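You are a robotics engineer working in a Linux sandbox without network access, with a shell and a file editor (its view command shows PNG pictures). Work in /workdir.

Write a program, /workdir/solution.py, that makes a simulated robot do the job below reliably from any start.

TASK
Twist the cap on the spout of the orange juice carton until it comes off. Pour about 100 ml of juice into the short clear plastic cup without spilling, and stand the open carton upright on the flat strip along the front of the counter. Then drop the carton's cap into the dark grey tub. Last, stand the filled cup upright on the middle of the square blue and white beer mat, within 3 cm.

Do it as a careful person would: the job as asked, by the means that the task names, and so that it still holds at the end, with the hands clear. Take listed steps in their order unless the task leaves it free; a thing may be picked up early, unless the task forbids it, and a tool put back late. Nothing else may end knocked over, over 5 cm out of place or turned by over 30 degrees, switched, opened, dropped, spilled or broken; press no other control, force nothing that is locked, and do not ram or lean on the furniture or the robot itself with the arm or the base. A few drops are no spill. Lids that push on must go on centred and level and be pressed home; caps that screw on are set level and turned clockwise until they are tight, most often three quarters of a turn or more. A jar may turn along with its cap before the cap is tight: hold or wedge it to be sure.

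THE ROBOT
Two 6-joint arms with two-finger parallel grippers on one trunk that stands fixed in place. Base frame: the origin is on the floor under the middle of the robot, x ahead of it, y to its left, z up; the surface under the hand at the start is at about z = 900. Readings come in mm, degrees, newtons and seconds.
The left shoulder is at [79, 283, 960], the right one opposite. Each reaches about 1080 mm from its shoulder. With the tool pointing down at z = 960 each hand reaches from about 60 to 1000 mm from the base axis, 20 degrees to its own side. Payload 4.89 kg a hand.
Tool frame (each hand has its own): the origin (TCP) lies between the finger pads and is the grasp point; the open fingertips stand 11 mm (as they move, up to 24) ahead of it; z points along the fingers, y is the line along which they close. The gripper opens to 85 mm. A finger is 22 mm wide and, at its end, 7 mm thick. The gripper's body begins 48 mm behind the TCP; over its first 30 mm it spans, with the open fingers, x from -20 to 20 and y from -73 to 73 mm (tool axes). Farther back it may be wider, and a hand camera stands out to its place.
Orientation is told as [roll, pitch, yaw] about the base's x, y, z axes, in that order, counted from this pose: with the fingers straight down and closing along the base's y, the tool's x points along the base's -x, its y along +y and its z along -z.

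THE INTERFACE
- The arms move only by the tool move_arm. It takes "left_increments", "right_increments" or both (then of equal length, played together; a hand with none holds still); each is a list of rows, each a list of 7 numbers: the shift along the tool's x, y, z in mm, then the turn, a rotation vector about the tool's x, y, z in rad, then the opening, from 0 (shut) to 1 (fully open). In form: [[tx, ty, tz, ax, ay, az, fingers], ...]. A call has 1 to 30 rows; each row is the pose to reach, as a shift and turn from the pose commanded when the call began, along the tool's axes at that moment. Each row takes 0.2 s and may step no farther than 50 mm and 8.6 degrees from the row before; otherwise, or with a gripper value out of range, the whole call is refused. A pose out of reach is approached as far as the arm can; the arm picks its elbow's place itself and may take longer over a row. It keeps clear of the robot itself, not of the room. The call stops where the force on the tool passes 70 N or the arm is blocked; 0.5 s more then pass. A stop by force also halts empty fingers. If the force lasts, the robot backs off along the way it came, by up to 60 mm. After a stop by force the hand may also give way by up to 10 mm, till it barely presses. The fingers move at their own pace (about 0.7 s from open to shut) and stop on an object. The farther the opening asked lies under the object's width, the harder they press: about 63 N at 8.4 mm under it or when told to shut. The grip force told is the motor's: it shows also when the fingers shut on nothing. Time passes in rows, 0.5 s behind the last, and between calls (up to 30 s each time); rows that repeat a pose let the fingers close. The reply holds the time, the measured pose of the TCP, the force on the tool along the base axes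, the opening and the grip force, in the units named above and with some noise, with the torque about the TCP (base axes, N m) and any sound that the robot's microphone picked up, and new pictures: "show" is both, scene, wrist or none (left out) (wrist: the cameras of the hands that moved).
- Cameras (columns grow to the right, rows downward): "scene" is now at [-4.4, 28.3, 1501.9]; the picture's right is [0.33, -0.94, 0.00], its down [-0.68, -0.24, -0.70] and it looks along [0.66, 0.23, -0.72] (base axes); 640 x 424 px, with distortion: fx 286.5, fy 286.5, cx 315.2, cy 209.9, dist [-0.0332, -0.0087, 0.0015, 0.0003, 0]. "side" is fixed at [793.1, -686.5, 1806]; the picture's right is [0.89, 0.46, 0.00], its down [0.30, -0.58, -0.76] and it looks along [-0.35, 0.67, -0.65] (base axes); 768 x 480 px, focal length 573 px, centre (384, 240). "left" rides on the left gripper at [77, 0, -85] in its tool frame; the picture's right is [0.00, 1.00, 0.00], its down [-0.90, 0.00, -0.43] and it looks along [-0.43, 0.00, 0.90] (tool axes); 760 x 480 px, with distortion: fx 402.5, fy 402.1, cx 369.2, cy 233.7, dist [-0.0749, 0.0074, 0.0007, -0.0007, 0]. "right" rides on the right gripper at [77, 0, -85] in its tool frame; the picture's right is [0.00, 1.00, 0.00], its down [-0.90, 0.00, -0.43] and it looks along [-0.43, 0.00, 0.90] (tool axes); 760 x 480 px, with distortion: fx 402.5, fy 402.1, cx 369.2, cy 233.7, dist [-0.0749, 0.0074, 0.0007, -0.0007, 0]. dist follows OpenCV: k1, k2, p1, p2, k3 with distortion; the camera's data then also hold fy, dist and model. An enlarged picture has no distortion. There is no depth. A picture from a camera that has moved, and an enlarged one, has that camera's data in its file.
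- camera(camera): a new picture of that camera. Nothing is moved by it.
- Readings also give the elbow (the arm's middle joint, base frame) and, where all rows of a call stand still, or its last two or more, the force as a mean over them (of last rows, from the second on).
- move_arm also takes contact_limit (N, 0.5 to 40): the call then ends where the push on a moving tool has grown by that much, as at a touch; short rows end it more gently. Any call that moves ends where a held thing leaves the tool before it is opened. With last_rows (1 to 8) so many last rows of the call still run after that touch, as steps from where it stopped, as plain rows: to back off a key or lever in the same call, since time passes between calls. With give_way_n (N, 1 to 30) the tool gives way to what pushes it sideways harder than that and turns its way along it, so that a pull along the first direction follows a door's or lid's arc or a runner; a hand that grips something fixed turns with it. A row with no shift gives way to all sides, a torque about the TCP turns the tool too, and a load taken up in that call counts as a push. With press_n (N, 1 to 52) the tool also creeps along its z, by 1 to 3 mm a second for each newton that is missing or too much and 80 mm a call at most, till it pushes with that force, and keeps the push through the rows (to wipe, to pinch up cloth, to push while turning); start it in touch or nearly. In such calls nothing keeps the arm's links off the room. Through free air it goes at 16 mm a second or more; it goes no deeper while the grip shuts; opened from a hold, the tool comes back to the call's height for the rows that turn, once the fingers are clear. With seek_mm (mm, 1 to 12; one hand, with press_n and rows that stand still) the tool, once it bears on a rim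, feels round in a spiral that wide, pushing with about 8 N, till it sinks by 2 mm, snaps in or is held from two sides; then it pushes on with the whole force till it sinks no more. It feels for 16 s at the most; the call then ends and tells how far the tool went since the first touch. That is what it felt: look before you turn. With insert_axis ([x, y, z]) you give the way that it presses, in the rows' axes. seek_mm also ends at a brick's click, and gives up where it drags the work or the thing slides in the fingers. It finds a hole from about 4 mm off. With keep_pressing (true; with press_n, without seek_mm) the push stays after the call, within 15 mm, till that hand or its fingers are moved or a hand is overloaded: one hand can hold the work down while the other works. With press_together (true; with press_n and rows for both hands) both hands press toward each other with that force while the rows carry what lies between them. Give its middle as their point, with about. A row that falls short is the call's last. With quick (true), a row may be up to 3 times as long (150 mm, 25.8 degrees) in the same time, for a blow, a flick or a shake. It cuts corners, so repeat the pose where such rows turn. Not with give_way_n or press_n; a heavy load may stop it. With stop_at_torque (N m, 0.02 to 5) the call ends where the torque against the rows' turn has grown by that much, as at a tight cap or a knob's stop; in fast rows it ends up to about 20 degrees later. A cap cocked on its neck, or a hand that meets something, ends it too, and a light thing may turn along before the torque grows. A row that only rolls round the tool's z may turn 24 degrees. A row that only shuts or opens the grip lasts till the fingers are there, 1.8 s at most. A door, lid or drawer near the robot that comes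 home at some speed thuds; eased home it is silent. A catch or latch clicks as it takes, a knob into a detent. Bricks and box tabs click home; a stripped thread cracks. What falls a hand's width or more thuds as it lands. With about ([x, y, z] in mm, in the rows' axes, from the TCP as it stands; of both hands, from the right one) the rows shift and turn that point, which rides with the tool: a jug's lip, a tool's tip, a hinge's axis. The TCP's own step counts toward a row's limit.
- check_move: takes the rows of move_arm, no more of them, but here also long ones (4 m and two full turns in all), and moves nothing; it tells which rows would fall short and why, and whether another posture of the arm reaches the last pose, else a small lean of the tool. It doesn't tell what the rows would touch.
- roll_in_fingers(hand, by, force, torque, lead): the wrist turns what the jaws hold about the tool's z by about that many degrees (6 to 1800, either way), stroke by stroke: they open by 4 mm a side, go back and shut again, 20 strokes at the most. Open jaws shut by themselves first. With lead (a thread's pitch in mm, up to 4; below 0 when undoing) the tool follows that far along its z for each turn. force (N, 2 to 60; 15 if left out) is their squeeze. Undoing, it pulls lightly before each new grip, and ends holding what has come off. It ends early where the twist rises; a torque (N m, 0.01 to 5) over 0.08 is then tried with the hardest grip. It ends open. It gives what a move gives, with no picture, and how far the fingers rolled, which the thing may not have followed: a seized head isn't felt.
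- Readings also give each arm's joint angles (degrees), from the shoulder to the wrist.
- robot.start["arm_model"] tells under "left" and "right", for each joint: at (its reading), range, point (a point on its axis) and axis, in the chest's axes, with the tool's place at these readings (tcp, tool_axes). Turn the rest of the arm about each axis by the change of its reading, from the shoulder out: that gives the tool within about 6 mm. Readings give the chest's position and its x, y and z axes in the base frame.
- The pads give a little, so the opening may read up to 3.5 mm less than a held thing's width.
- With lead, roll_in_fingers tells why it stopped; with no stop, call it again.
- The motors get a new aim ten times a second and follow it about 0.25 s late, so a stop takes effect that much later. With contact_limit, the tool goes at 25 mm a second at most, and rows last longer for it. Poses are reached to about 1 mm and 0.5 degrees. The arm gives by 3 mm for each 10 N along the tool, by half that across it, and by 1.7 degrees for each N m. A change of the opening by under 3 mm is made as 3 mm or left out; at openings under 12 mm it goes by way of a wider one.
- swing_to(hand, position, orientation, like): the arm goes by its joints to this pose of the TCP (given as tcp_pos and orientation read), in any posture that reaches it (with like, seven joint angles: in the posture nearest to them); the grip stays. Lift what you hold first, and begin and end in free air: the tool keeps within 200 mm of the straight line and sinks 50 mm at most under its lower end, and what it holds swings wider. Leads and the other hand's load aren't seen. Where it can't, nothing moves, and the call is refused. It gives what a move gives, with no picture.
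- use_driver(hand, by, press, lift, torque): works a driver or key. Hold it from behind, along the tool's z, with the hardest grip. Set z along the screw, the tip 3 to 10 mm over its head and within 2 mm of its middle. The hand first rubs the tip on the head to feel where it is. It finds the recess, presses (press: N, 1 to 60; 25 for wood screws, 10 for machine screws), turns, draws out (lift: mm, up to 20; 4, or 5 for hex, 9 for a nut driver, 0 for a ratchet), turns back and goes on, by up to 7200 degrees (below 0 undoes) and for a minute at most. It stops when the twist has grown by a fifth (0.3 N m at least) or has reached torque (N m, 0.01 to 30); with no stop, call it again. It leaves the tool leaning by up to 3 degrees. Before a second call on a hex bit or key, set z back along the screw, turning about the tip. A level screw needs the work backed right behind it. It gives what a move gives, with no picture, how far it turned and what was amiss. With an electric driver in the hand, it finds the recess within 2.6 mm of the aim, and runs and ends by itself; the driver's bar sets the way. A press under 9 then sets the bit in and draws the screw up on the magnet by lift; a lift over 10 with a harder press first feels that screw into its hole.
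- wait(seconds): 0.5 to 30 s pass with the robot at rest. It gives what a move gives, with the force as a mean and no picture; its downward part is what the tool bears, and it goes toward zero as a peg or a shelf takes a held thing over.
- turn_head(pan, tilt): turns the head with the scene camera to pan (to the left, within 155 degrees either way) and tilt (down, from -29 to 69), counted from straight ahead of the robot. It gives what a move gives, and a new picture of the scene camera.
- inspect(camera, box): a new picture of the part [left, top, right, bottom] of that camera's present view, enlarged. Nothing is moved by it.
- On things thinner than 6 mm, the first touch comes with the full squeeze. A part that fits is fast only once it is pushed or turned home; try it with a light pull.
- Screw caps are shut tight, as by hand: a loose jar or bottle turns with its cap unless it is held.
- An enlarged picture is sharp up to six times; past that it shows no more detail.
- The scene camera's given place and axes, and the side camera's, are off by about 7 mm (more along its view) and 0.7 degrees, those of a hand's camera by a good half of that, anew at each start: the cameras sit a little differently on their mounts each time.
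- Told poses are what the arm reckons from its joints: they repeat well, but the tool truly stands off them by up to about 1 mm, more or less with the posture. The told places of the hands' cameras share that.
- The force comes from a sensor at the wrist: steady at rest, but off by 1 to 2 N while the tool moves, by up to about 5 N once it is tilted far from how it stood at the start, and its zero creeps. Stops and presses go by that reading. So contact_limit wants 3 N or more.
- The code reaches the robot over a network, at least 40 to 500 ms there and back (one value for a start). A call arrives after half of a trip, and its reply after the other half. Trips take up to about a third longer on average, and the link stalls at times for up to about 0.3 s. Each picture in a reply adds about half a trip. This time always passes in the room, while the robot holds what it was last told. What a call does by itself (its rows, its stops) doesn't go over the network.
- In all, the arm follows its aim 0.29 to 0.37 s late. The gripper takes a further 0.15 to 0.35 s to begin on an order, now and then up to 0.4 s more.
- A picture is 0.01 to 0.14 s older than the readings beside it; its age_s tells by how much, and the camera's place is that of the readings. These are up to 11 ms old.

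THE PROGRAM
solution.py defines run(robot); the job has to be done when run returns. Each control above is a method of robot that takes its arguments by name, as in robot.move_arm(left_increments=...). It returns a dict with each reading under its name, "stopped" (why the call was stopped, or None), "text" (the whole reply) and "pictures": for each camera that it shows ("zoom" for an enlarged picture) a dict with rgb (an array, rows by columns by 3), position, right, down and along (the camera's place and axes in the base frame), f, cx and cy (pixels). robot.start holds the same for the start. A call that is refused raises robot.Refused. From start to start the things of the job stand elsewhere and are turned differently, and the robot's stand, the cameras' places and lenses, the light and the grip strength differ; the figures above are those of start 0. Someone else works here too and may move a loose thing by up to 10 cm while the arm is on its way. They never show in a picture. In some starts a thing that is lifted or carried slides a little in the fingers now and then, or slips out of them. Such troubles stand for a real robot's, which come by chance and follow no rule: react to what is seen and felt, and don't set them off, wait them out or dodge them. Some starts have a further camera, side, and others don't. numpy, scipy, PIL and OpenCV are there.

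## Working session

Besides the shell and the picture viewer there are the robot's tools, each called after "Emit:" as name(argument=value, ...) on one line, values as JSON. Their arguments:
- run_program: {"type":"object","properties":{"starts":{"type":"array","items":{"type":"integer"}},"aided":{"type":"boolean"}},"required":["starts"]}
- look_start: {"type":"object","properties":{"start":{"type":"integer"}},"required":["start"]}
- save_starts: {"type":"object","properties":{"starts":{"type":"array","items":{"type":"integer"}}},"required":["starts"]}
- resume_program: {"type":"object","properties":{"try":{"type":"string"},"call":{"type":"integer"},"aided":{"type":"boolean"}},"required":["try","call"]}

Start 0 reads:
clock: 0.0
left_tcp_pos: [447.5, 337.5, 1277.4]
left_orientation: [0.0, 0.0, 0.0]
left_contact_force: [0.0, 0.0, 0.0]
left_wrist_torque: [0.0, 0.0, 0.0]
left_finger_gap: 85.2
left_gripper_force: 0.1
left_joint angles: [-7.8, -12.5, 0.0, 80.9, 68.4, 90.0, -7.8]
left_elbow: [-29.9, 401.0, 1374.9]
right_tcp_pos: [375.1, -97.5, 1278.6]
right_orientation: [0.0, 0.0, 0.0]
right_contact_force: [0.0, 0.0, 0.0]
right_wrist_torque: [0.0, 0.0, 0.0]
right_finger_gap: 85.2
right_gripper_force: 0.2
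right_joint angles: [28.4, -4.9, 0.0, 74.5, 69.5, 90.0, 28.3]
right_elbow: [24.1, -431.0, 1382.9]
chest position: [-0.1, 0.0, 959.8]
chest axes: [[1.0, -0.0002, 0.0], [0.0002, 1.0, 0.0], [0.0, 0.0, 1.0]]
head pan, tilt: [19.2, 45.9]
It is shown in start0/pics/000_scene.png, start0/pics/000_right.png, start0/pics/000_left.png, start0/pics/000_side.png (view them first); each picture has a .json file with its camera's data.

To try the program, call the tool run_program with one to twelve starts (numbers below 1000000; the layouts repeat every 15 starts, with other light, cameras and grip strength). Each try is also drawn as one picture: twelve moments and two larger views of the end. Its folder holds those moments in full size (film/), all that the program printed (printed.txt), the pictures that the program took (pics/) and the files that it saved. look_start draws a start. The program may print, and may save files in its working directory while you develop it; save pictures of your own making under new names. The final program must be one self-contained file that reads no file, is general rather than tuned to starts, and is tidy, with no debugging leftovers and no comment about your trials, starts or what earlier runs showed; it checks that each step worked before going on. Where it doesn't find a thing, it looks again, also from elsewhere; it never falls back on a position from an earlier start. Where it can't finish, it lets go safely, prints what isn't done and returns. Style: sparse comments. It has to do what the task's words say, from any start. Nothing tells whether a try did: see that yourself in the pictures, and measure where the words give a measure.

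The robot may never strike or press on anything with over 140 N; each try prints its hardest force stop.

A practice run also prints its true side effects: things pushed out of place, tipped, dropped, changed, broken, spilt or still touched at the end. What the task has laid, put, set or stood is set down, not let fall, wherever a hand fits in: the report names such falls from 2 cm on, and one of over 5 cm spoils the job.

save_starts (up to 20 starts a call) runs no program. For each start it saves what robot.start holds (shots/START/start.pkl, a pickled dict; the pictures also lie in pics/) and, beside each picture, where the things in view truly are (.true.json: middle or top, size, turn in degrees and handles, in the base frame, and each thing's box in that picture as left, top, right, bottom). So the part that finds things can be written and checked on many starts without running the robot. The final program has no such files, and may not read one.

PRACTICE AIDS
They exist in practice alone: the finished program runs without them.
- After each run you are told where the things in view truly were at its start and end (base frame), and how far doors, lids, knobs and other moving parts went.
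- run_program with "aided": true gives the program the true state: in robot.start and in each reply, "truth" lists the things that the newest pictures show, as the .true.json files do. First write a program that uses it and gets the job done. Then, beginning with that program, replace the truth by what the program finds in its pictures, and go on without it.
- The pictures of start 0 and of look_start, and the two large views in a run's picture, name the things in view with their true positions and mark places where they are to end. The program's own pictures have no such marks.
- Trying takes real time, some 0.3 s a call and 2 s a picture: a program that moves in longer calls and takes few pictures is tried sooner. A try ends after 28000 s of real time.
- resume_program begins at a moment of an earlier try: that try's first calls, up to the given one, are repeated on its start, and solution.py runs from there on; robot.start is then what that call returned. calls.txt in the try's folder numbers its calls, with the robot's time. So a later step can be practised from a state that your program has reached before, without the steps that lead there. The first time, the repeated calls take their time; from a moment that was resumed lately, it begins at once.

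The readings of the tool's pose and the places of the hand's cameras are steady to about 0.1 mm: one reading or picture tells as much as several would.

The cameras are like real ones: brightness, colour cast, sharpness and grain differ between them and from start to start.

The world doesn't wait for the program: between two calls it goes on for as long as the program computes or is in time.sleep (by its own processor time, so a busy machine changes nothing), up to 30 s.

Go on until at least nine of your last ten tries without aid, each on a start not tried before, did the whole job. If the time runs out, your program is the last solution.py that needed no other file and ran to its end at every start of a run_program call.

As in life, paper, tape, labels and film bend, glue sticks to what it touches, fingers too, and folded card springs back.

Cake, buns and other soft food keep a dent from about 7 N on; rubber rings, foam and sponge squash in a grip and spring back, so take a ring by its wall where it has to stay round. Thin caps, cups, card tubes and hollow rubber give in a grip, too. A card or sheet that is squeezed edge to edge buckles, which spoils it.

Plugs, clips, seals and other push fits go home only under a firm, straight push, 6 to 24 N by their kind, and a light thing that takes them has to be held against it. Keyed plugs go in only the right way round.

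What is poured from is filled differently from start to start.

```bash
cd /workdir; ls -laR . | head -50; cat start0/pics/*.json; nproc; python3 -V; python3 -c "import cv2, scipy, numpy; print(cv2.__version__, scipy.__version__, numpy.__version__)"
```

```text
.:
total 16
drwxr-xr-x  4 agent agent 4096 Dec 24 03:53 .
drwxr-xr-x 22 root  root  4096 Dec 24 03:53 ..
drwxr-xr-x  2 agent agent 4096 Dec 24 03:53 pics
drwxr-xr-x  3 agent agent 4096 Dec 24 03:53 start0

./pics:
total 8
drwxr-xr-x 2 agent agent 4096 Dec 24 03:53 .
drwxr-xr-x 4 agent agent 4096 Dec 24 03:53 ..

./start0:
total 12
drwxr-xr-x 3 agent agent 4096 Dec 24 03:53 .
drwxr-xr-x 4 agent agent 4096 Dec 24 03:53 ..
drwxr-xr-x 2 agent agent 4096 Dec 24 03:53 pics

./start0/pics:
total 1708
drwxr-xr-x 2 agent agent   4096 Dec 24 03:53 .
drwxr-xr-x 3 agent agent   4096 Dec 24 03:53 ..
-rw-r--r-- 1 agent agent    273 Jan  1  1970 000_left.json
-rw-r--r-- 1 agent agent 415959 Jan  1  1970 000_left.png
-rw-r--r-- 1 agent agent    270 Jan  1  1970 000_right.json
-rw-r--r-- 1 agent agent 474432 Jan  1  1970 000_right.png
-rw-r--r-- 1 agent agent    272 Jan  1  1970 000_scene.json
-rw-r--r-- 1 agent agent 441496 Jan  1  1970 000_scene.png
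-rw-r--r-- 1 agent agent    195 Jan  1  1970 000_side.json
-rw-r--r-- 1 agent agent 387917 Jan  1  1970 000_side.png
{"position": [370.5, 337.2, 1361.3], "right": [0.0013, 1.0, -0.0012], "down": [0.9025, -0.0008, 0.4307], "along": [0.4307, -0.0016, -0.9026], "f": 402.5, "cx": 369.2, "cy": 233.7, "fy": 402.1, "dist": [-0.0749, 0.0074, 0.0007, -0.0007, 0], "model": "radial", "age_s": 0.03}{"position": [298.0, -97.5, 1363.7], "right": [0.0006, 1.0, -0.0013], "down": [0.9028, 0.0, 0.4302], "along": [0.4302, -0.0014, -0.9028], "f": 402.5, "cx": 369.2, "cy": 233.7, "fy": 402.1, "dist": [-0.0749, 0.0074, 0.0007, -0.0007, 0], "model": "radial", "age_s": 0.023}{"position": [-4.4, 28.3, 1501.9], "right": [0.3279, -0.9447, 0.0], "down": [-0.678, -0.2354, -0.6964], "along": [0.6579, 0.2284, -0.7177], "f": 286.5, "cx": 315.2, "cy": 209.9, "fy": 286.5, "dist": [-0.0332, -0.0087, 0.0015, 0.0003, 0], "model": "radial", "age_s": 0.018}{"position": [793.1, -686.5, 1806.0], "right": [0.887, 0.4618, 0.0], "down": [0.2997, -0.5757, -0.7607], "along": [-0.3513, 0.6748, -0.6491], "f": 573.1, "cx": 384.0, "cy": 240.0, "age_s": 0.078}2
Python 3.13.15
4.12.0 1.16.1 2.3.5
```

View /workdir/start0/pics/000_scene.png

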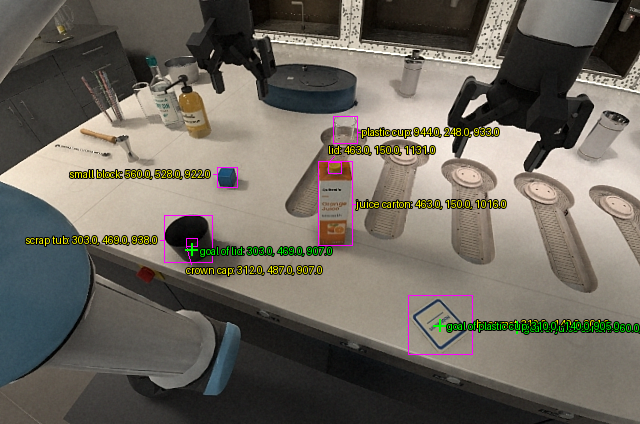

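View /workdir/start0/pics/000_right.png

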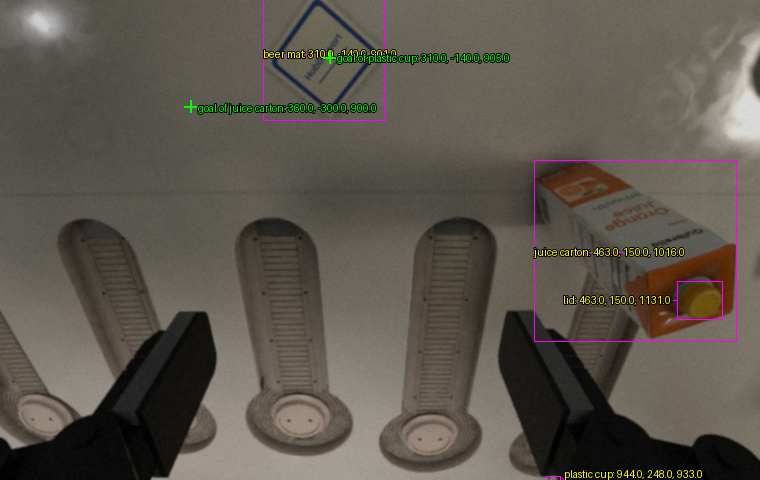

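View /workdir/start0/pics/000_left.png

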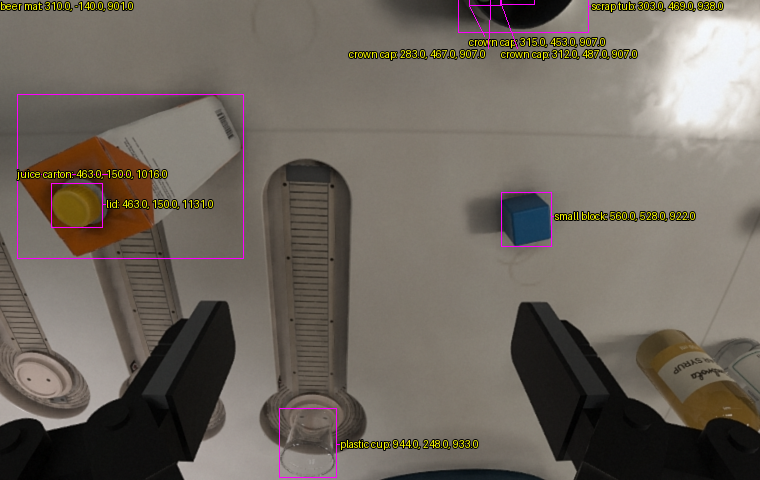

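View /workdir/start0/pics/000_side.png

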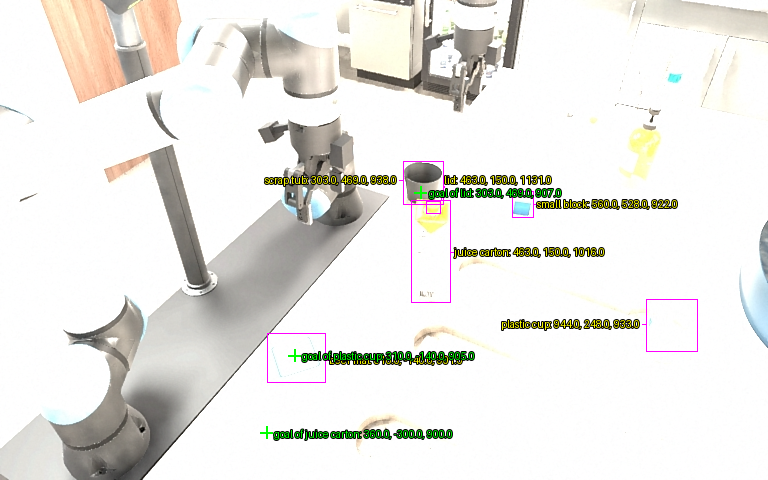

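Emit:
save_starts(starts=[0,1,2,3,4,5,6,7,8,9,10,11,12,13,14,15,16,17,18,19])

```text
shots/0: start.pkl, pics/000_scene.true.json, pics/000_right.true.json, pics/000_left.true.json, pics/000_side.true.json
shots/1: start.pkl, pics/000_scene.true.json, pics/000_right.true.json, pics/000_left.true.json, pics/000_side.true.json
shots/2: start.pkl, pics/000_scene.true.json, pics/000_right.true.json, pics/000_left.true.json, pics/000_side.true.json
shots/3: start.pkl, pics/000_scene.true.json, pics/000_right.true.json, pics/000_left.true.json, pics/000_side.true.json
shots/4: start.pkl, pics/000_scene.true.json, pics/000_right.true.json, pics/000_left.true.json, pics/000_side.true.json
shots/5: start.pkl, pics/000_scene.true.json, pics/000_right.true.json, pics/000_left.true.json, pics/000_side.true.json
shots/6: start.pkl, pics/000_scene.true.json, pics/000_right.true.json, pics/000_left.true.json, pics/000_side.true.json
shots/7: start.pkl, pics/000_scene.true.json, pics/000_right.true.json, pics/000_left.true.json, pics/000_side.true.json
shots/8: start.pkl, pics/000_scene.true.json, pics/000_right.true.json, pics/000_left.true.json, pics/000_side.true.json
shots/9: start.pkl, pics/000_scene.true.json, pics/000_right.true.json, pics/000_left.true.json, pics/000_side.true.json
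shots/10: start.pkl, pics/000_scene.true.json, pics/000_right.true.json, pics/000_left.true.json, pics/000_side.true.json
shots/11: start.pkl, pics/000_scene.true.json, pics/000_right.true.json, pics/000_left.true.json, pics/000_side.true.json
shots/12: start.pkl, pics/000_scene.true.json, pics/000_right.true.json, pics/000_left.true.json, pics/000_side.true.json
shots/13: start.pkl, pics/000_scene.true.json, pics/000_right.true.json, pics/000_left.true.json, pics/000_side.true.json
shots/14: start.pkl, pics/000_scene.true.json, pics/000_right.true.json, pics/000_left.true.json, pics/000_side.true.json
shots/15: start.pkl, pics/000_scene.true.json, pics/000_right.true.json, pics/000_left.true.json, pics/000_side.true.json
shots/16: start.pkl, pics/000_scene.true.json, pics/000_right.true.json, pics/000_left.true.json, pics/000_side.true.json
shots/17: start.pkl, pics/000_scene.true.json, pics/000_right.true.json, pics/000_left.true.json, pics/000_side.true.json
shots/18: start.pkl, pics/000_scene.true.json, pics/000_right.true.json, pics/000_left.true.json, pics/000_side.true.json
shots/19: start.pkl, pics/000_scene.true.json, pics/000_right.true.json, pics/000_left.true.json, pics/000_side.true.json
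```

```bash
cd /workdir; ls -R shots/0; cat shots/0/pics/000_scene.true.json; echo; python3 -c "
import pickle,numpy as np
d=pickle.load(open('shots/0/start.pkl','rb'))
for k,v in d.items():
    if k=='pictures':
        for c,p in v.items(): print(c,{a:(b.shape if hasattr(b,'shape') and a=='rgb' else b) for a,b in p.items()})
    else: print(k,':',v)
"
```

```text
shots/0:
pics
start.pkl

shots/0/pics:
000_left.json
000_left.png
000_left.true.json
000_right.json
000_right.png
000_right.true.json
000_scene.json
000_scene.png
000_scene.true.json
000_side.json
000_side.png
000_side.true.json
{"time_s": 0.0, "things": [{"name": "juice carton", "centre": [463.0, 150.0, 1016.0], "size": [69.0, 69.0, 233.0], "yaw": -69.0, "tilt": 0, "foot_top_z": [900.0, 1133.0], "box": [318, 161, 352, 245]}, {"name": "plastic cup", "centre": [944.0, 248.0, 933.0], "size": [82.0, 80.0, 75.0], "yaw": -90.0, "tilt": 0, "foot_top_z": [895.0, 970.0], "box": [333, 116, 357, 143]}, {"name": "counter front strip", "top": [360.0, -300.0, 900.0], "size": [1900.0, 240.0], "yaw": -90.0}, {"name": "lid", "centre": [463.0, 150.0, 1131.0], "size": [27.0, 27.0, 11.0], "yaw": -69.0, "tilt": 0, "foot_top_z": [1125.0, 1136.0], "box": [328, 162, 341, 173]}, {"name": "scrap tub", "centre": [303.0, 469.0, 938.0], "size": [104.0, 101.0, 75.0], "yaw": 64.0, "tilt": 0, "foot_top_z": [900.0, 975.0], "box": [164, 215, 212, 262]}, {"name": "beer mat", "centre": [310.0, -140.0, 901.0], "size": [94.0, 94.0, 2.0], "yaw": 140.0, "tilt": 0, "foot_top_z": [900.0, 902.0], "box": [408, 295, 472, 354]}, {"name": "crown cap", "centre": [315.0, 453.0, 907.0], "size": [31.0, 31.0, 6.0], "yaw": 64.0, "tilt": 0, "foot_top_z": [904.0, 910.0]}, {"name": "small block", "centre": [560.0, 528.0, 922.0], "size": [45.0, 45.0, 45.0], "yaw":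 -76.0, "tilt": 0, "foot_top_z": [900.0, 945.0], "box": [217, 167, 237, 187]}, {"name": "crown cap", "centre": [312.0, 487.0, 907.0], "size": [31.0, 31.0, 6.0], "yaw": 64.0, "tilt": 0, "foot_top_z": [904.0, 910.0], "box": [186, 238, 197, 246]}, {"name": "crown cap", "centre": [283.0, 467.0, 907.0], "size": [31.0, 31.0, 6.0], "yaw": 64.0, "tilt": 0, "foot_top_z": [904.0, 910.0]}]}
stopped : None
text : clock: 0.0
left_tcp_pos: [447.5, 337.5, 1277.4]
left_orientation: [0.0, 0.0, 0.0]
left_contact_force: [0.0, 0.0, 0.0]
left_wrist_torque: [0.0, 0.0, 0.0]
left_finger_gap: 85.2
left_gripper_force: 0.1
left_joint angles: [-7.8, -12.5, 0.0, 80.9, 68.4, 90.0, -7.8]
left_elbow: [-29.9, 401.0, 1374.9]
right_tcp_pos: [375.1, -97.5, 1278.6]
right_orientation: [0.0, 0.0, 0.0]
right_contact_force: [0.0, 0.0, 0.0]
right_wrist_torque: [0.0, 0.0, 0.0]
right_finger_gap: 85.2
right_gripper_force: 0.2
right_joint angles: [28.4, -4.9, 0.0, 74.5, 69.5, 90.0, 28.3]
right_elbow: [24.1, -431.0, 1382.9]
chest position: [-0.1, 0.0, 959.8]
chest axes: [[1.0, -0.0002, 0.0], [0.0002, 1.0, 0.0], [0.0, 0.0, 1.0]]
head pan, tilt: [19.2, 45.9]
clock : 0.0
left_tcp_pos : [447.5, 337.5, 1277.4]
left_orientation : [0.0, 0.0, 0.0]
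left_contact_force : [0.0, 0.0, 0.0]
left_wrist_torque : [0.0, 0.0, 0.0]
left_finger_gap : 85.2
left_gripper_force : 0.1
left_joint angles : [-7.8, -12.5, 0.0, 80.9, 68.4, 90.0, -7.8]
left_elbow : [-29.9, 401.0, 1374.9]
right_tcp_pos : [375.1, -97.5, 1278.6]
right_orientation : [0.0, 0.0, 0.0]
right_contact_force : [0.0, 0.0, 0.0]
right_wrist_torque : [0.0, 0.0, 0.0]
right_finger_gap : 85.2
right_gripper_force : 0.2
right_joint angles : [28.4, -4.9, 0.0, 74.5, 69.5, 90.0, 28.3]
right_elbow : [24.1, -431.0, 1382.9]
chest position : [-0.1, 0.0, 959.8]
chest axes : [[1.0, -0.0002, 0.0], [0.0002, 1.0, 0.0], [0.0, 0.0, 1.0]]
head pan, tilt : [19.2, 45.9]
scene {'position': array([  -4.4,   28.3, 1501.9]), 'right': array([ 0.3279, -0.9447,  0.    ]), 'down': array([-0.678 , -0.2354, -0.6964]), 'along': array([ 0.6579,  0.2284, -0.7177]), 'f': 286.5, 'cx': 315.2, 'cy': 209.9, 'fy': 286.5, 'dist': array([-0.0332, -0.0087,  0.0015,  0.0003,  0.    ]), 'model': 'radial', 'age_s': 0.018, 'rgb': (424, 640, 3)}
right {'position': array([ 298. ,  -97.5, 1363.7]), 'right': array([ 6.0e-04,  1.0e+00, -1.3e-03]), 'down': array([0.9028, 0.    , 0.4302]), 'along': array([ 0.4302, -0.0014, -0.9028]), 'f': 402.5, 'cx': 369.2, 'cy': 233.7, 'fy': 402.1, 'dist': array([-0.0749,  0.0074,  0.0007, -0.0007,  0.    ]), 'model': 'radial', 'age_s': 0.023, 'rgb': (480, 760, 3)}
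left {'position': array([ 370.5,  337.2, 1361.3]), 'right': array([ 0.0013,  1.    , -0.0012]), 'down': array([ 9.025e-01, -8.000e-04,  4.307e-01]), 'along': array([ 0.4307, -0.0016, -0.9026]), 'f': 402.5, 'cx': 369.2, 'cy': 233.7, 'fy': 402.1, 'dist': array([-0.0749,  0.0074,  0.0007, -0.0007,  0.    ]), 'model': 'radial', 'age_s': 0.03, 'rgb': (480, 760, 3)}
side {'position': array([ 793.1, -686.5, 1806. ]), 'right': array([0.887 , 0.4618, 0.    ]), 'down': array([ 0.2997, -0.5757, -0.7607]), 'along': array([-0.3513,  0.6748, -0.6491]), 'f': 573.1, 'cx': 384.0, 'cy': 240.0, 'age_s': 0.078, 'rgb': (480, 768, 3)}
arm_model : {'left': {'at': [-7.77, -12.48, 0.0, 80.86, 68.41, 90.0, -7.77], 'range': [[-170.0, 170.0], [-95.0, 112.0], [0.0, 0.0], [2.0, 164.0], [-66.0, 273.0], [-170.0, 170.0], [-175.0, 175.0]], 'point': [[60.0, 420.0, 0.0], [78.7, 283.3, 0.0], [78.7, 283.3, 0.0], [-30.1, 400.6, 415.0], [331.0, 449.9, 559.4], [348.2, 324.1, 559.4], [447.3, 337.6, 459.5]], 'axis': [[0.0, 0.0, -1.0], [-0.1352, 0.9908, 0.0], [0.0, 0.0, 0.0], [-0.1352, 0.9908, 0.0], [0.1352, -0.9908, 0.0], [0.9908, 0.1352, 0.0005], [-0.0005, -0.0001, 1.0]], 'slides': [False, False, False, False, False, False, False], 'tcp': [447.4, 337.6, 317.4], 'tool_axes': [[-1.0, -0.0001, -0.0005], [-0.0001, 1.0, 0.0001], [0.0005, 0.0001, -1.0]]}, 'right': {'at': [28.38, -4.95, 0.0, 74.45, 69.51, 90.01, 28.34], 'range': [[-170.0, 170.0], [-95.0, 112.0], [0.0, 0.0], [2.0, 164.0], [-66.0, 273.0], [-170.0, 170.0], [-175.0, 175.0]], 'point': [[60.0, -420.0, 0.0], [-5.6, -298.6, 0.0], [-5.6, -298.6, 0.0], [24.4, -431.3, 423.4], [347.5, -256.7, 560.6], [287.1, -145.0, 560.6], [375.1, -97.5, 460.6]], 'axis': [[0.0, 0.0, 1.0], [-0.4753, 0.8798, 0.0], [0.0, 0.0, 0.0], [-0.4753, 0.8798, 0.0], [0.4753, -0.8798, 0.0], [-0.8798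, -0.4753, 0.0], [0.0001, -0.0002, -1.0]], 'slides': [False, False, False, False, False, False, False], 'tcp': [375.1, -97.5, 318.6], 'tool_axes': [[-1.0, -0.0006, -0.0001], [-0.0006, 1.0, -0.0002], [0.0001, -0.0002, -1.0]]}}
```

```bash
cd /workdir; cat > summ.py <<'E'
import pickle,json,glob,sys
for s in map(int,sys.argv[1:]):
    d=pickle.load(open(f'shots/{s}/start.pkl','rb'))
    th={}
    for f in glob.glob(f'shots/{s}/pics/*.true.json'):
        for t in json.load(open(f))['things']:
            th.setdefault(t['name']+str(t.get('centre')),t)
    print('==',s,list(d['pictures']),d['left_tcp_pos'],d['right_tcp_pos'],d['head pan, tilt'],d['chest position'])
    for k,t in sorted(th.items()):
        if 'crown' in k: continue
        print('   ',t['name'],t.get('centre',t.get('top')),t['size'],t['yaw'],t.get('tilt'),t.get('foot_top_z'))
E
python3 summ.py $(seq 0 19)
python3 -c "
from PIL import Image
for k in range(2):
  W=Image.new('RGB',(640*3,424*3))
  for i in range(9):
    W.paste(Image.open(f'shots/{k*9+i}/pics/000_scene.png'),(i%3*640,i//3*424))
  W.save(f'/tmp/m{k}.png')
"
```

```text
== 0 ['scene', 'right', 'left', 'side'] [447.5, 337.5, 1277.4] [375.1, -97.5, 1278.6] [19.2, 45.9] [-0.1, 0.0, 959.8]
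    beer mat [310.0, -140.0, 901.0] [94.0, 94.0, 2.0] 140.0 0 [900.0, 902.0]
    counter front strip [360.0, -300.0, 900.0] [1900.0, 240.0] -90.0 None None
    juice carton [463.0, 150.0, 1016.0] [69.0, 69.0, 233.0] -69.0 0 [900.0, 1133.0]
    lid [463.0, 150.0, 1131.0] [27.0, 27.0, 11.0] -69.0 0 [1125.0, 1136.0]
    plastic cup [944.0, 248.0, 933.0] [82.0, 80.0, 75.0] -90.0 0 [895.0, 970.0]
    scrap tub [303.0, 469.0, 938.0] [104.0, 101.0, 75.0] 64.0 0 [900.0, 975.0]
    small block [560.0, 528.0, 922.0] [45.0, 45.0, 45.0] -76.0 0 [900.0, 945.0]
== 1 ['scene', 'right', 'left', 'side'] [382.9, 278.6, 1321.3] [380.7, -73.5, 1276.7] [12.2, 42.1] [0.0, 0.1, 960.0]
    beer mat [328.0, -134.0, 901.0] [94.0, 94.0, 2.0] -124.0 0 [900.0, 902.0]
    counter front strip [410.0, -300.0, 900.0] [1900.0, 240.0] -90.0 None None
    juice carton [483.0, 145.0, 1016.0] [69.0, 69.0, 233.0] 53.0 0 [900.0, 1133.0]
    lid [483.0, 145.0, 1131.0] [27.0, 27.0, 11.0] 53.0 0 [1125.0, 1136.0]
    plastic cup [994.0, 248.0, 933.0] [82.0, 80.0, 75.0] -90.0 0 [895.0, 970.0]
    scrap tub [375.0, 563.0, 938.0] [104.0, 101.0, 75.0] -152.0 0 [900.0, 975.0]
== 2 ['scene', 'right', 'left', 'side'] [320.7, 218.2, 1326.2] [512.8, -282.0, 1229.8] [11.9, 45.2] [-0.1, -0.0, 960.0]
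    beer mat [370.0, -105.0, 901.0] [94.0, 94.0, 2.0] -177.0 0 [900.0, 902.0]
    counter front strip [360.0, -350.0, 900.0] [1900.0, 240.0] -90.0 None None
    juice carton [388.0, 111.0, 1016.0] [69.0, 69.0, 233.0] 174.0 0 [900.0, 1133.0]
    lid [388.0, 111.0, 1131.0] [27.0, 27.0, 11.0] 174.0 0 [1125.0, 1136.0]
    plastic cup [944.0, 198.0, 933.0] [82.0, 80.0, 75.0] -90.0 0 [895.0, 970.0]
    scrap tub [396.0, 241.0, 938.0] [104.0, 101.0, 75.0] 123.0 0 [900.0, 975.0]
== 3 ['scene', 'right', 'left', 'side'] [453.8, 328.7, 1266.5] [381.6, -71.3, 1244.4] [22.4, 43.4] [0.0, -0.0, 960.0]
    beer mat [441.0, -160.0, 901.0] [94.0, 94.0, 2.0] -56.0 0 [900.0, 902.0]
    counter front strip [410.0, -250.0, 900.0] [1900.0, 240.0] -90.0 None None
    juice carton [536.0, 209.0, 1016.0] [69.0, 69.0, 233.0] 36.0 0 [900.0, 1133.0]
    lid [536.0, 209.0, 1131.0] [27.0, 27.0, 11.0] 36.0 0 [1125.0, 1136.0]
    plastic cup [994.0, 298.0, 933.0] [82.0, 80.0, 75.0] -90.0 0 [895.0, 970.0]
    scrap tub [431.0, 561.0, 938.0] [104.0, 101.0, 75.0] 120.0 0 [900.0, 975.0]
    small block [610.0, 566.0, 922.0] [45.0, 45.0, 45.0] -76.0 0 [900.0, 945.0]
== 4 ['scene', 'right', 'left', 'side'] [330.8, 202.7, 1328.1] [385.4, -48.8, 1293.5] [17.1, 45.0] [-0.1, 0.1, 960.1]
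    beer mat [434.0, -129.0, 901.0] [94.0, 94.0, 2.0] -80.0 0 [900.0, 902.0]
    counter front strip [410.0, -300.0, 900.0] [1900.0, 240.0] -90.0 None None
    juice carton [515.0, 163.0, 1016.0] [69.0, 69.0, 233.0] 39.0 0 [900.0, 1133.0]
    lid [515.0, 163.0, 1131.0] [27.0, 27.0, 11.0] 39.0 0 [1125.0, 1136.0]
    plastic cup [994.0, 248.0, 933.0] [82.0, 80.0, 75.0] -90.0 0 [895.0, 970.0]
    scrap tub [504.0, 504.0, 938.0] [104.0, 101.0, 75.0] -15.0 0 [900.0, 975.0]
== 5 ['scene', 'right', 'left', 'side'] [370.7, 295.6, 1300.3] [386.1, -37.5, 1244.1] [14.9, 44.1] [-0.2, -0.0, 960.1]
    beer mat [400.0, -84.0, 901.0] [94.0, 94.0, 2.0] 36.0 0 [900.0, 902.0]
    counter front strip [360.0, -300.0, 900.0] [1900.0, 240.0] -90.0 None None
    juice carton [463.0, 182.0, 1016.0] [69.0, 69.0, 233.0] 97.0 0 [900.0, 1133.0]
    lid [463.0, 182.0, 1131.0] [27.0, 27.0, 11.0] 97.0 0 [1125.0, 1136.0]
    plastic cup [944.0, 248.0, 933.0] [82.0, 80.0, 75.0] -90.0 0 [895.0, 970.0]
    scrap tub [366.0, 571.0, 938.0] [104.0, 101.0, 75.0] 116.0 0 [900.0, 975.0]
== 6 ['scene', 'right', 'left', 'side'] [418.7, 373.0, 1269.9] [388.1, -14.4, 1243.5] [15.4, 46.4] [0.3, 0.0, 959.8]
    beer mat [383.0, -82.0, 901.0] [94.0, 94.0, 2.0] 168.0 0 [900.0, 902.0]
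    counter front strip [410.0, -300.0, 900.0] [1900.0, 240.0] -90.0 None None
    juice carton [464.0, 202.0, 1016.0] [69.0, 69.0, 233.0] 64.0 0 [900.0, 1133.0]
    lid [464.0, 202.0, 1131.0] [27.0, 27.0, 11.0] 64.0 0 [1125.0, 1136.0]
    plastic cup [994.0, 248.0, 933.0] [82.0, 80.0, 75.0] -90.0 0 [895.0, 970.0]
    scrap tub [357.0, 428.0, 938.0] [104.0, 101.0, 75.0] 88.0 0 [900.0, 975.0]
    small block [495.0, 460.0, 922.0] [45.0, 45.0, 45.0] -76.0 0 [900.0, 945.0]
== 7 ['scene', 'right', 'left', 'side'] [432.2, 356.8, 1293.2] [383.6, -59.7, 1243.6] [14.5, 42.5] [-0.1, 0.1, 960.0]
    beer mat [500.0, -259.0, 901.0] [94.0, 94.0, 2.0] -109.0 0 [900.0, 902.0]
    counter front strip [410.0, -300.0, 900.0] [1900.0, 240.0] -90.0 None None
    juice carton [400.0, 155.0, 1016.0] [69.0, 69.0, 233.0] -53.0 0 [900.0, 1133.0]
    lid [400.0, 155.0, 1131.0] [27.0, 27.0, 11.0] -53.0 0 [1125.0, 1136.0]
    plastic cup [994.0, 248.0, 933.0] [82.0, 80.0, 75.0] -90.0 0 [895.0, 970.0]
    scrap tub [457.0, 541.0, 938.0] [104.0, 101.0, 75.0] 158.0 0 [900.0, 975.0]
    small block [610.0, 503.0, 922.0] [45.0, 45.0, 45.0] -76.0 0 [900.0, 945.0]
== 8 ['scene', 'right', 'left', 'side'] [339.1, 332.2, 1360.5] [384.9, -47.6, 1244.0] [16.0, 47.0] [0.0, -0.0, 960.1]
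    beer mat [361.0, 140.0, 901.0] [94.0, 94.0, 2.0] 34.0 0 [900.0, 902.0]
    counter front strip [410.0, -250.0, 900.0] [1900.0, 240.0] -90.0 None None
    juice carton [522.0, 181.0, 1016.0] [69.0, 69.0, 233.0] -22.0 0 [900.0, 1133.0]
    lid [522.0, 181.0, 1131.0] [27.0, 27.0, 11.0] -22.0 0 [1125.0, 1136.0]
    plastic cup [994.0, 298.0, 933.0] [82.0, 80.0, 75.0] -90.0 0 [895.0, 970.0]
    scrap tub [417.0, 348.0, 938.0] [104.0, 101.0, 75.0] 62.0 0 [900.0, 975.0]
== 9 ['scene', 'right', 'left', 'side'] [360.2, 308.8, 1364.1] [381.9, -68.6, 1310.9] [18.8, 43.2] [0.1, 0.0, 960.1]
    beer mat [476.0, -212.0, 901.0] [94.0, 94.0, 2.0] 3.0 0 [900.0, 902.0]
    counter front strip [410.0, -250.0, 900.0] [1900.0, 240.0] -90.0 None None
    juice carton [441.0, 222.0, 1016.0] [69.0, 69.0, 233.0] 27.0 0 [900.0, 1133.0]
    lid [441.0, 222.0, 1131.0] [27.0, 27.0, 11.0] 27.0 0 [1125.0, 1136.0]
    plastic cup [994.0, 298.0, 933.0] [82.0, 80.0, 75.0] -90.0 0 [895.0, 970.0]
    scrap tub [439.0, 392.0, 938.0] [104.0, 101.0, 75.0] -1.0 0 [900.0, 975.0]
== 10 ['scene', 'right', 'left', 'side'] [361.6, 305.8, 1340.4] [387.8, 3.2, 1244.0] [14.9, 42.4] [-0.0, -0.0, 960.0]
    beer mat [434.0, 80.0, 901.0] [94.0, 94.0, 2.0] -88.0 0 [900.0, 902.0]
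    counter front strip [360.0, -300.0, 900.0] [1900.0, 240.0] -90.0 None None
    juice carton [441.0, 220.0, 1016.0] [69.0, 69.0, 233.0] -58.0 0 [900.0, 1133.0]
    lid [441.0, 220.0, 1131.0] [27.0, 27.0, 11.0] -58.0 0 [1125.0, 1136.0]
    plastic cup [944.0, 248.0, 933.0] [82.0, 80.0, 75.0] -90.0 0 [895.0, 970.0]
    scrap tub [427.0, 507.0, 938.0] [104.0, 101.0, 75.0] -7.0 0 [900.0, 975.0]
== 11 ['scene', 'right', 'left', 'side'] [348.9, 321.2, 1324.2] [378.3, -85.0, 1299.3] [14.2, 37.2] [-0.2, -0.0, 959.9]
    beer mat [494.0, -60.0, 901.0] [94.0, 94.0, 2.0] -105.0 0 [900.0, 902.0]
    counter front strip [410.0, -300.0, 900.0] [1900.0, 240.0] -90.0 None None
    juice carton [424.0, 216.0, 1016.0] [69.0, 69.0, 233.0] 120.0 0 [900.0, 1133.0]
    lid [424.0, 216.0, 1131.0] [27.0, 27.0, 11.0] 120.0 0 [1125.0, 1136.0]
    plastic cup [994.0, 248.0, 933.0] [82.0, 80.0, 75.0] -90.0 0 [895.0, 970.0]
    scrap tub [357.0, 408.0, 938.0] [104.0, 101.0, 75.0] 47.0 0 [900.0, 975.0]
== 12 ['scene', 'right', 'left', 'side'] [367.3, 300.2, 1317.7] [383.0, -61.9, 1271.2] [16.5, 36.7] [-0.1, -0.3, 960.0]
    beer mat [464.0, -196.0, 901.0] [94.0, 94.0, 2.0] -119.0 0 [900.0, 902.0]
    counter front strip [410.0, -300.0, 900.0] [1900.0, 240.0] -90.0 None None
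    juice carton [398.0, 151.0, 1016.0] [69.0, 69.0, 233.0] 155.0 0 [900.0, 1133.0]
    lid [398.0, 151.0, 1131.0] [27.0, 27.0, 11.0] 155.0 0 [1125.0, 1136.0]
    plastic cup [994.0, 248.0, 933.0] [82.0, 80.0, 75.0] -90.0 0 [895.0, 970.0]
    scrap tub [437.0, 493.0, 938.0] [104.0, 101.0, 75.0] 12.0 0 [900.0, 975.0]
== 13 ['scene', 'right', 'left', 'side'] [321.8, 216.3, 1355.2] [381.3, -75.3, 1243.5] [15.5, 38.3] [-0.1, 0.0, 959.9]
    beer mat [448.0, 14.0, 901.0] [94.0, 94.0, 2.0] -125.0 0 [900.0, 902.0]
    counter front strip [410.0, -300.0, 900.0] [1900.0, 240.0] -90.0 None None
    juice carton [393.0, 198.0, 1016.0] [69.0, 69.0, 233.0] -179.0 0 [900.0, 1133.0]
    lid [393.0, 198.0, 1131.0] [27.0, 27.0, 11.0] -179.0 0 [1125.0, 1136.0]
    plastic cup [994.0, 248.0, 933.0] [82.0, 80.0, 75.0] -90.0 0 [895.0, 970.0]
    scrap tub [499.0, 406.0, 938.0] [104.0, 101.0, 75.0] 64.0 0 [900.0, 975.0]
== 14 ['scene', 'right', 'left', 'side'] [332.6, 337.7, 1333.5] [386.5, -36.7, 1243.7] [14.8, 41.6] [-0.0, 0.2, 960.0]
    beer mat [391.0, 53.0, 901.0] [94.0, 94.0, 2.0] 95.0 0 [900.0, 902.0]
    counter front strip [360.0, -300.0, 900.0] [1900.0, 240.0] -90.0 None None
    juice carton [400.0, 193.0, 1016.0] [69.0, 69.0, 233.0] -22.0 0 [900.0, 1133.0]
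    lid [400.0, 193.0, 1131.0] [27.0, 27.0, 11.0] -22.0 0 [1125.0, 1136.0]
    plastic cup [944.0, 248.0, 933.0] [82.0, 80.0, 75.0] -90.0 0 [895.0, 970.0]
    scrap tub [300.0, 493.0, 938.0] [104.0, 101.0, 75.0] -24.0 0 [900.0, 975.0]
== 15 ['scene', 'right', 'left', 'side'] [384.5, 277.4, 1303.4] [384.0, -56.4, 1281.0] [19.6, 51.7] [-0.1, 0.1, 960.0]
    beer mat [310.0, -140.0, 901.0] [94.0, 94.0, 2.0] 140.0 0 [900.0, 902.0]
    counter front strip [360.0, -300.0, 900.0] [1900.0, 240.0] -90.0 None None
    juice carton [463.0, 150.0, 1016.0] [69.0, 69.0, 233.0] -69.0 0 [900.0, 1133.0]
    lid [463.0, 150.0, 1131.0] [27.0, 27.0, 11.0] -69.0 0 [1125.0, 1136.0]
    plastic cup [944.0, 248.0, 933.0] [82.0, 80.0, 75.0] -90.0 0 [895.0, 970.0]
    scrap tub [303.0, 469.0, 938.0] [104.0, 101.0, 75.0] 64.0 0 [900.0, 975.0]
== 16 ['scene', 'right', 'left', 'side'] [446.7, 338.5, 1281.7] [386.3, -40.1, 1288.9] [12.5, 47.6] [-0.0, 0.0, 959.9]
    beer mat [328.0, -134.0, 901.0] [94.0, 94.0, 2.0] -124.0 0 [900.0, 902.0]
    counter front strip [410.0, -300.0, 900.0] [1900.0, 240.0] -90.0 None None
    juice carton [483.0, 145.0, 1016.0] [69.0, 69.0, 233.0] 53.0 0 [900.0, 1133.0]
    lid [483.0, 145.0, 1131.0] [27.0, 27.0, 11.0] 53.0 0 [1125.0, 1136.0]
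    plastic cup [994.0, 248.0, 933.0] [82.0, 80.0, 75.0] -90.0 0 [895.0, 970.0]
    scrap tub [375.0, 563.0, 938.0] [104.0, 101.0, 75.0] -152.0 0 [900.0, 975.0]
    small block [666.0, 460.0, 922.0] [45.0, 45.0, 45.0] -76.0 0 [900.0, 945.0]
== 17 ['scene', 'right', 'left', 'side'] [351.2, 165.6, 1314.9] [512.6, -281.9, 1229.6] [12.5, 40.4] [-0.1, 0.0, 960.1]
    beer mat [370.0, -105.0, 901.0] [94.0, 94.0, 2.0] -177.0 0 [900.0, 902.0]
    counter front strip [360.0, -350.0, 900.0] [1900.0, 240.0] -90.0 None None
    juice carton [388.0, 111.0, 1016.0] [69.0, 69.0, 233.0] 174.0 0 [900.0, 1133.0]
    lid [388.0, 111.0, 1131.0] [27.0, 27.0, 11.0] 174.0 0 [1125.0, 1136.0]
    plastic cup [944.0, 198.0, 933.0] [82.0, 80.0, 75.0] -90.0 0 [895.0, 970.0]
    scrap tub [396.0, 241.0, 938.0] [104.0, 101.0, 75.0] 123.0 0 [900.0, 975.0]
== 18 ['scene', 'right', 'left', 'side'] [380.0, 284.1, 1330.3] [384.1, -55.2, 1244.0] [17.0, 46.1] [-0.1, -0.2, 960.0]
    beer mat [441.0, -160.0, 901.0] [94.0, 94.0, 2.0] -56.0 0 [900.0, 902.0]
    counter front strip [410.0, -250.0, 900.0] [1900.0, 240.0] -90.0 None None
    juice carton [536.0, 209.0, 1016.0] [69.0, 69.0, 233.0] 36.0 0 [900.0, 1133.0]
    lid [536.0, 209.0, 1131.0] [27.0, 27.0, 11.0] 36.0 0 [1125.0, 1136.0]
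    plastic cup [994.0, 298.0, 933.0] [82.0, 80.0, 75.0] -90.0 0 [895.0, 970.0]
    scrap tub [431.0, 561.0, 938.0] [104.0, 101.0, 75.0] 120.0 0 [900.0, 975.0]
== 19 ['scene', 'right', 'left', 'side'] [409.8, 239.7, 1288.4] [377.2, -91.7, 1272.5] [12.6, 39.5] [0.0, -0.1, 959.9]
    beer mat [434.0, -129.0, 901.0] [94.0, 94.0, 2.0] -80.0 0 [900.0, 902.0]
    counter front strip [410.0, -300.0, 900.0] [1900.0, 240.0] -90.0 None None
    juice carton [515.0, 163.0, 1016.0] [69.0, 69.0, 233.0] 39.0 0 [900.0, 1133.0]
    lid [515.0, 163.0, 1131.0] [27.0, 27.0, 11.0] 39.0 0 [1125.0, 1136.0]
    plastic cup [994.0, 248.0, 933.0] [82.0, 80.0, 75.0] -90.0 0 [895.0, 970.0]
    scrap tub [504.0, 504.0, 938.0] [104.0, 101.0, 75.0] -15.0 0 [900.0, 975.0]
```

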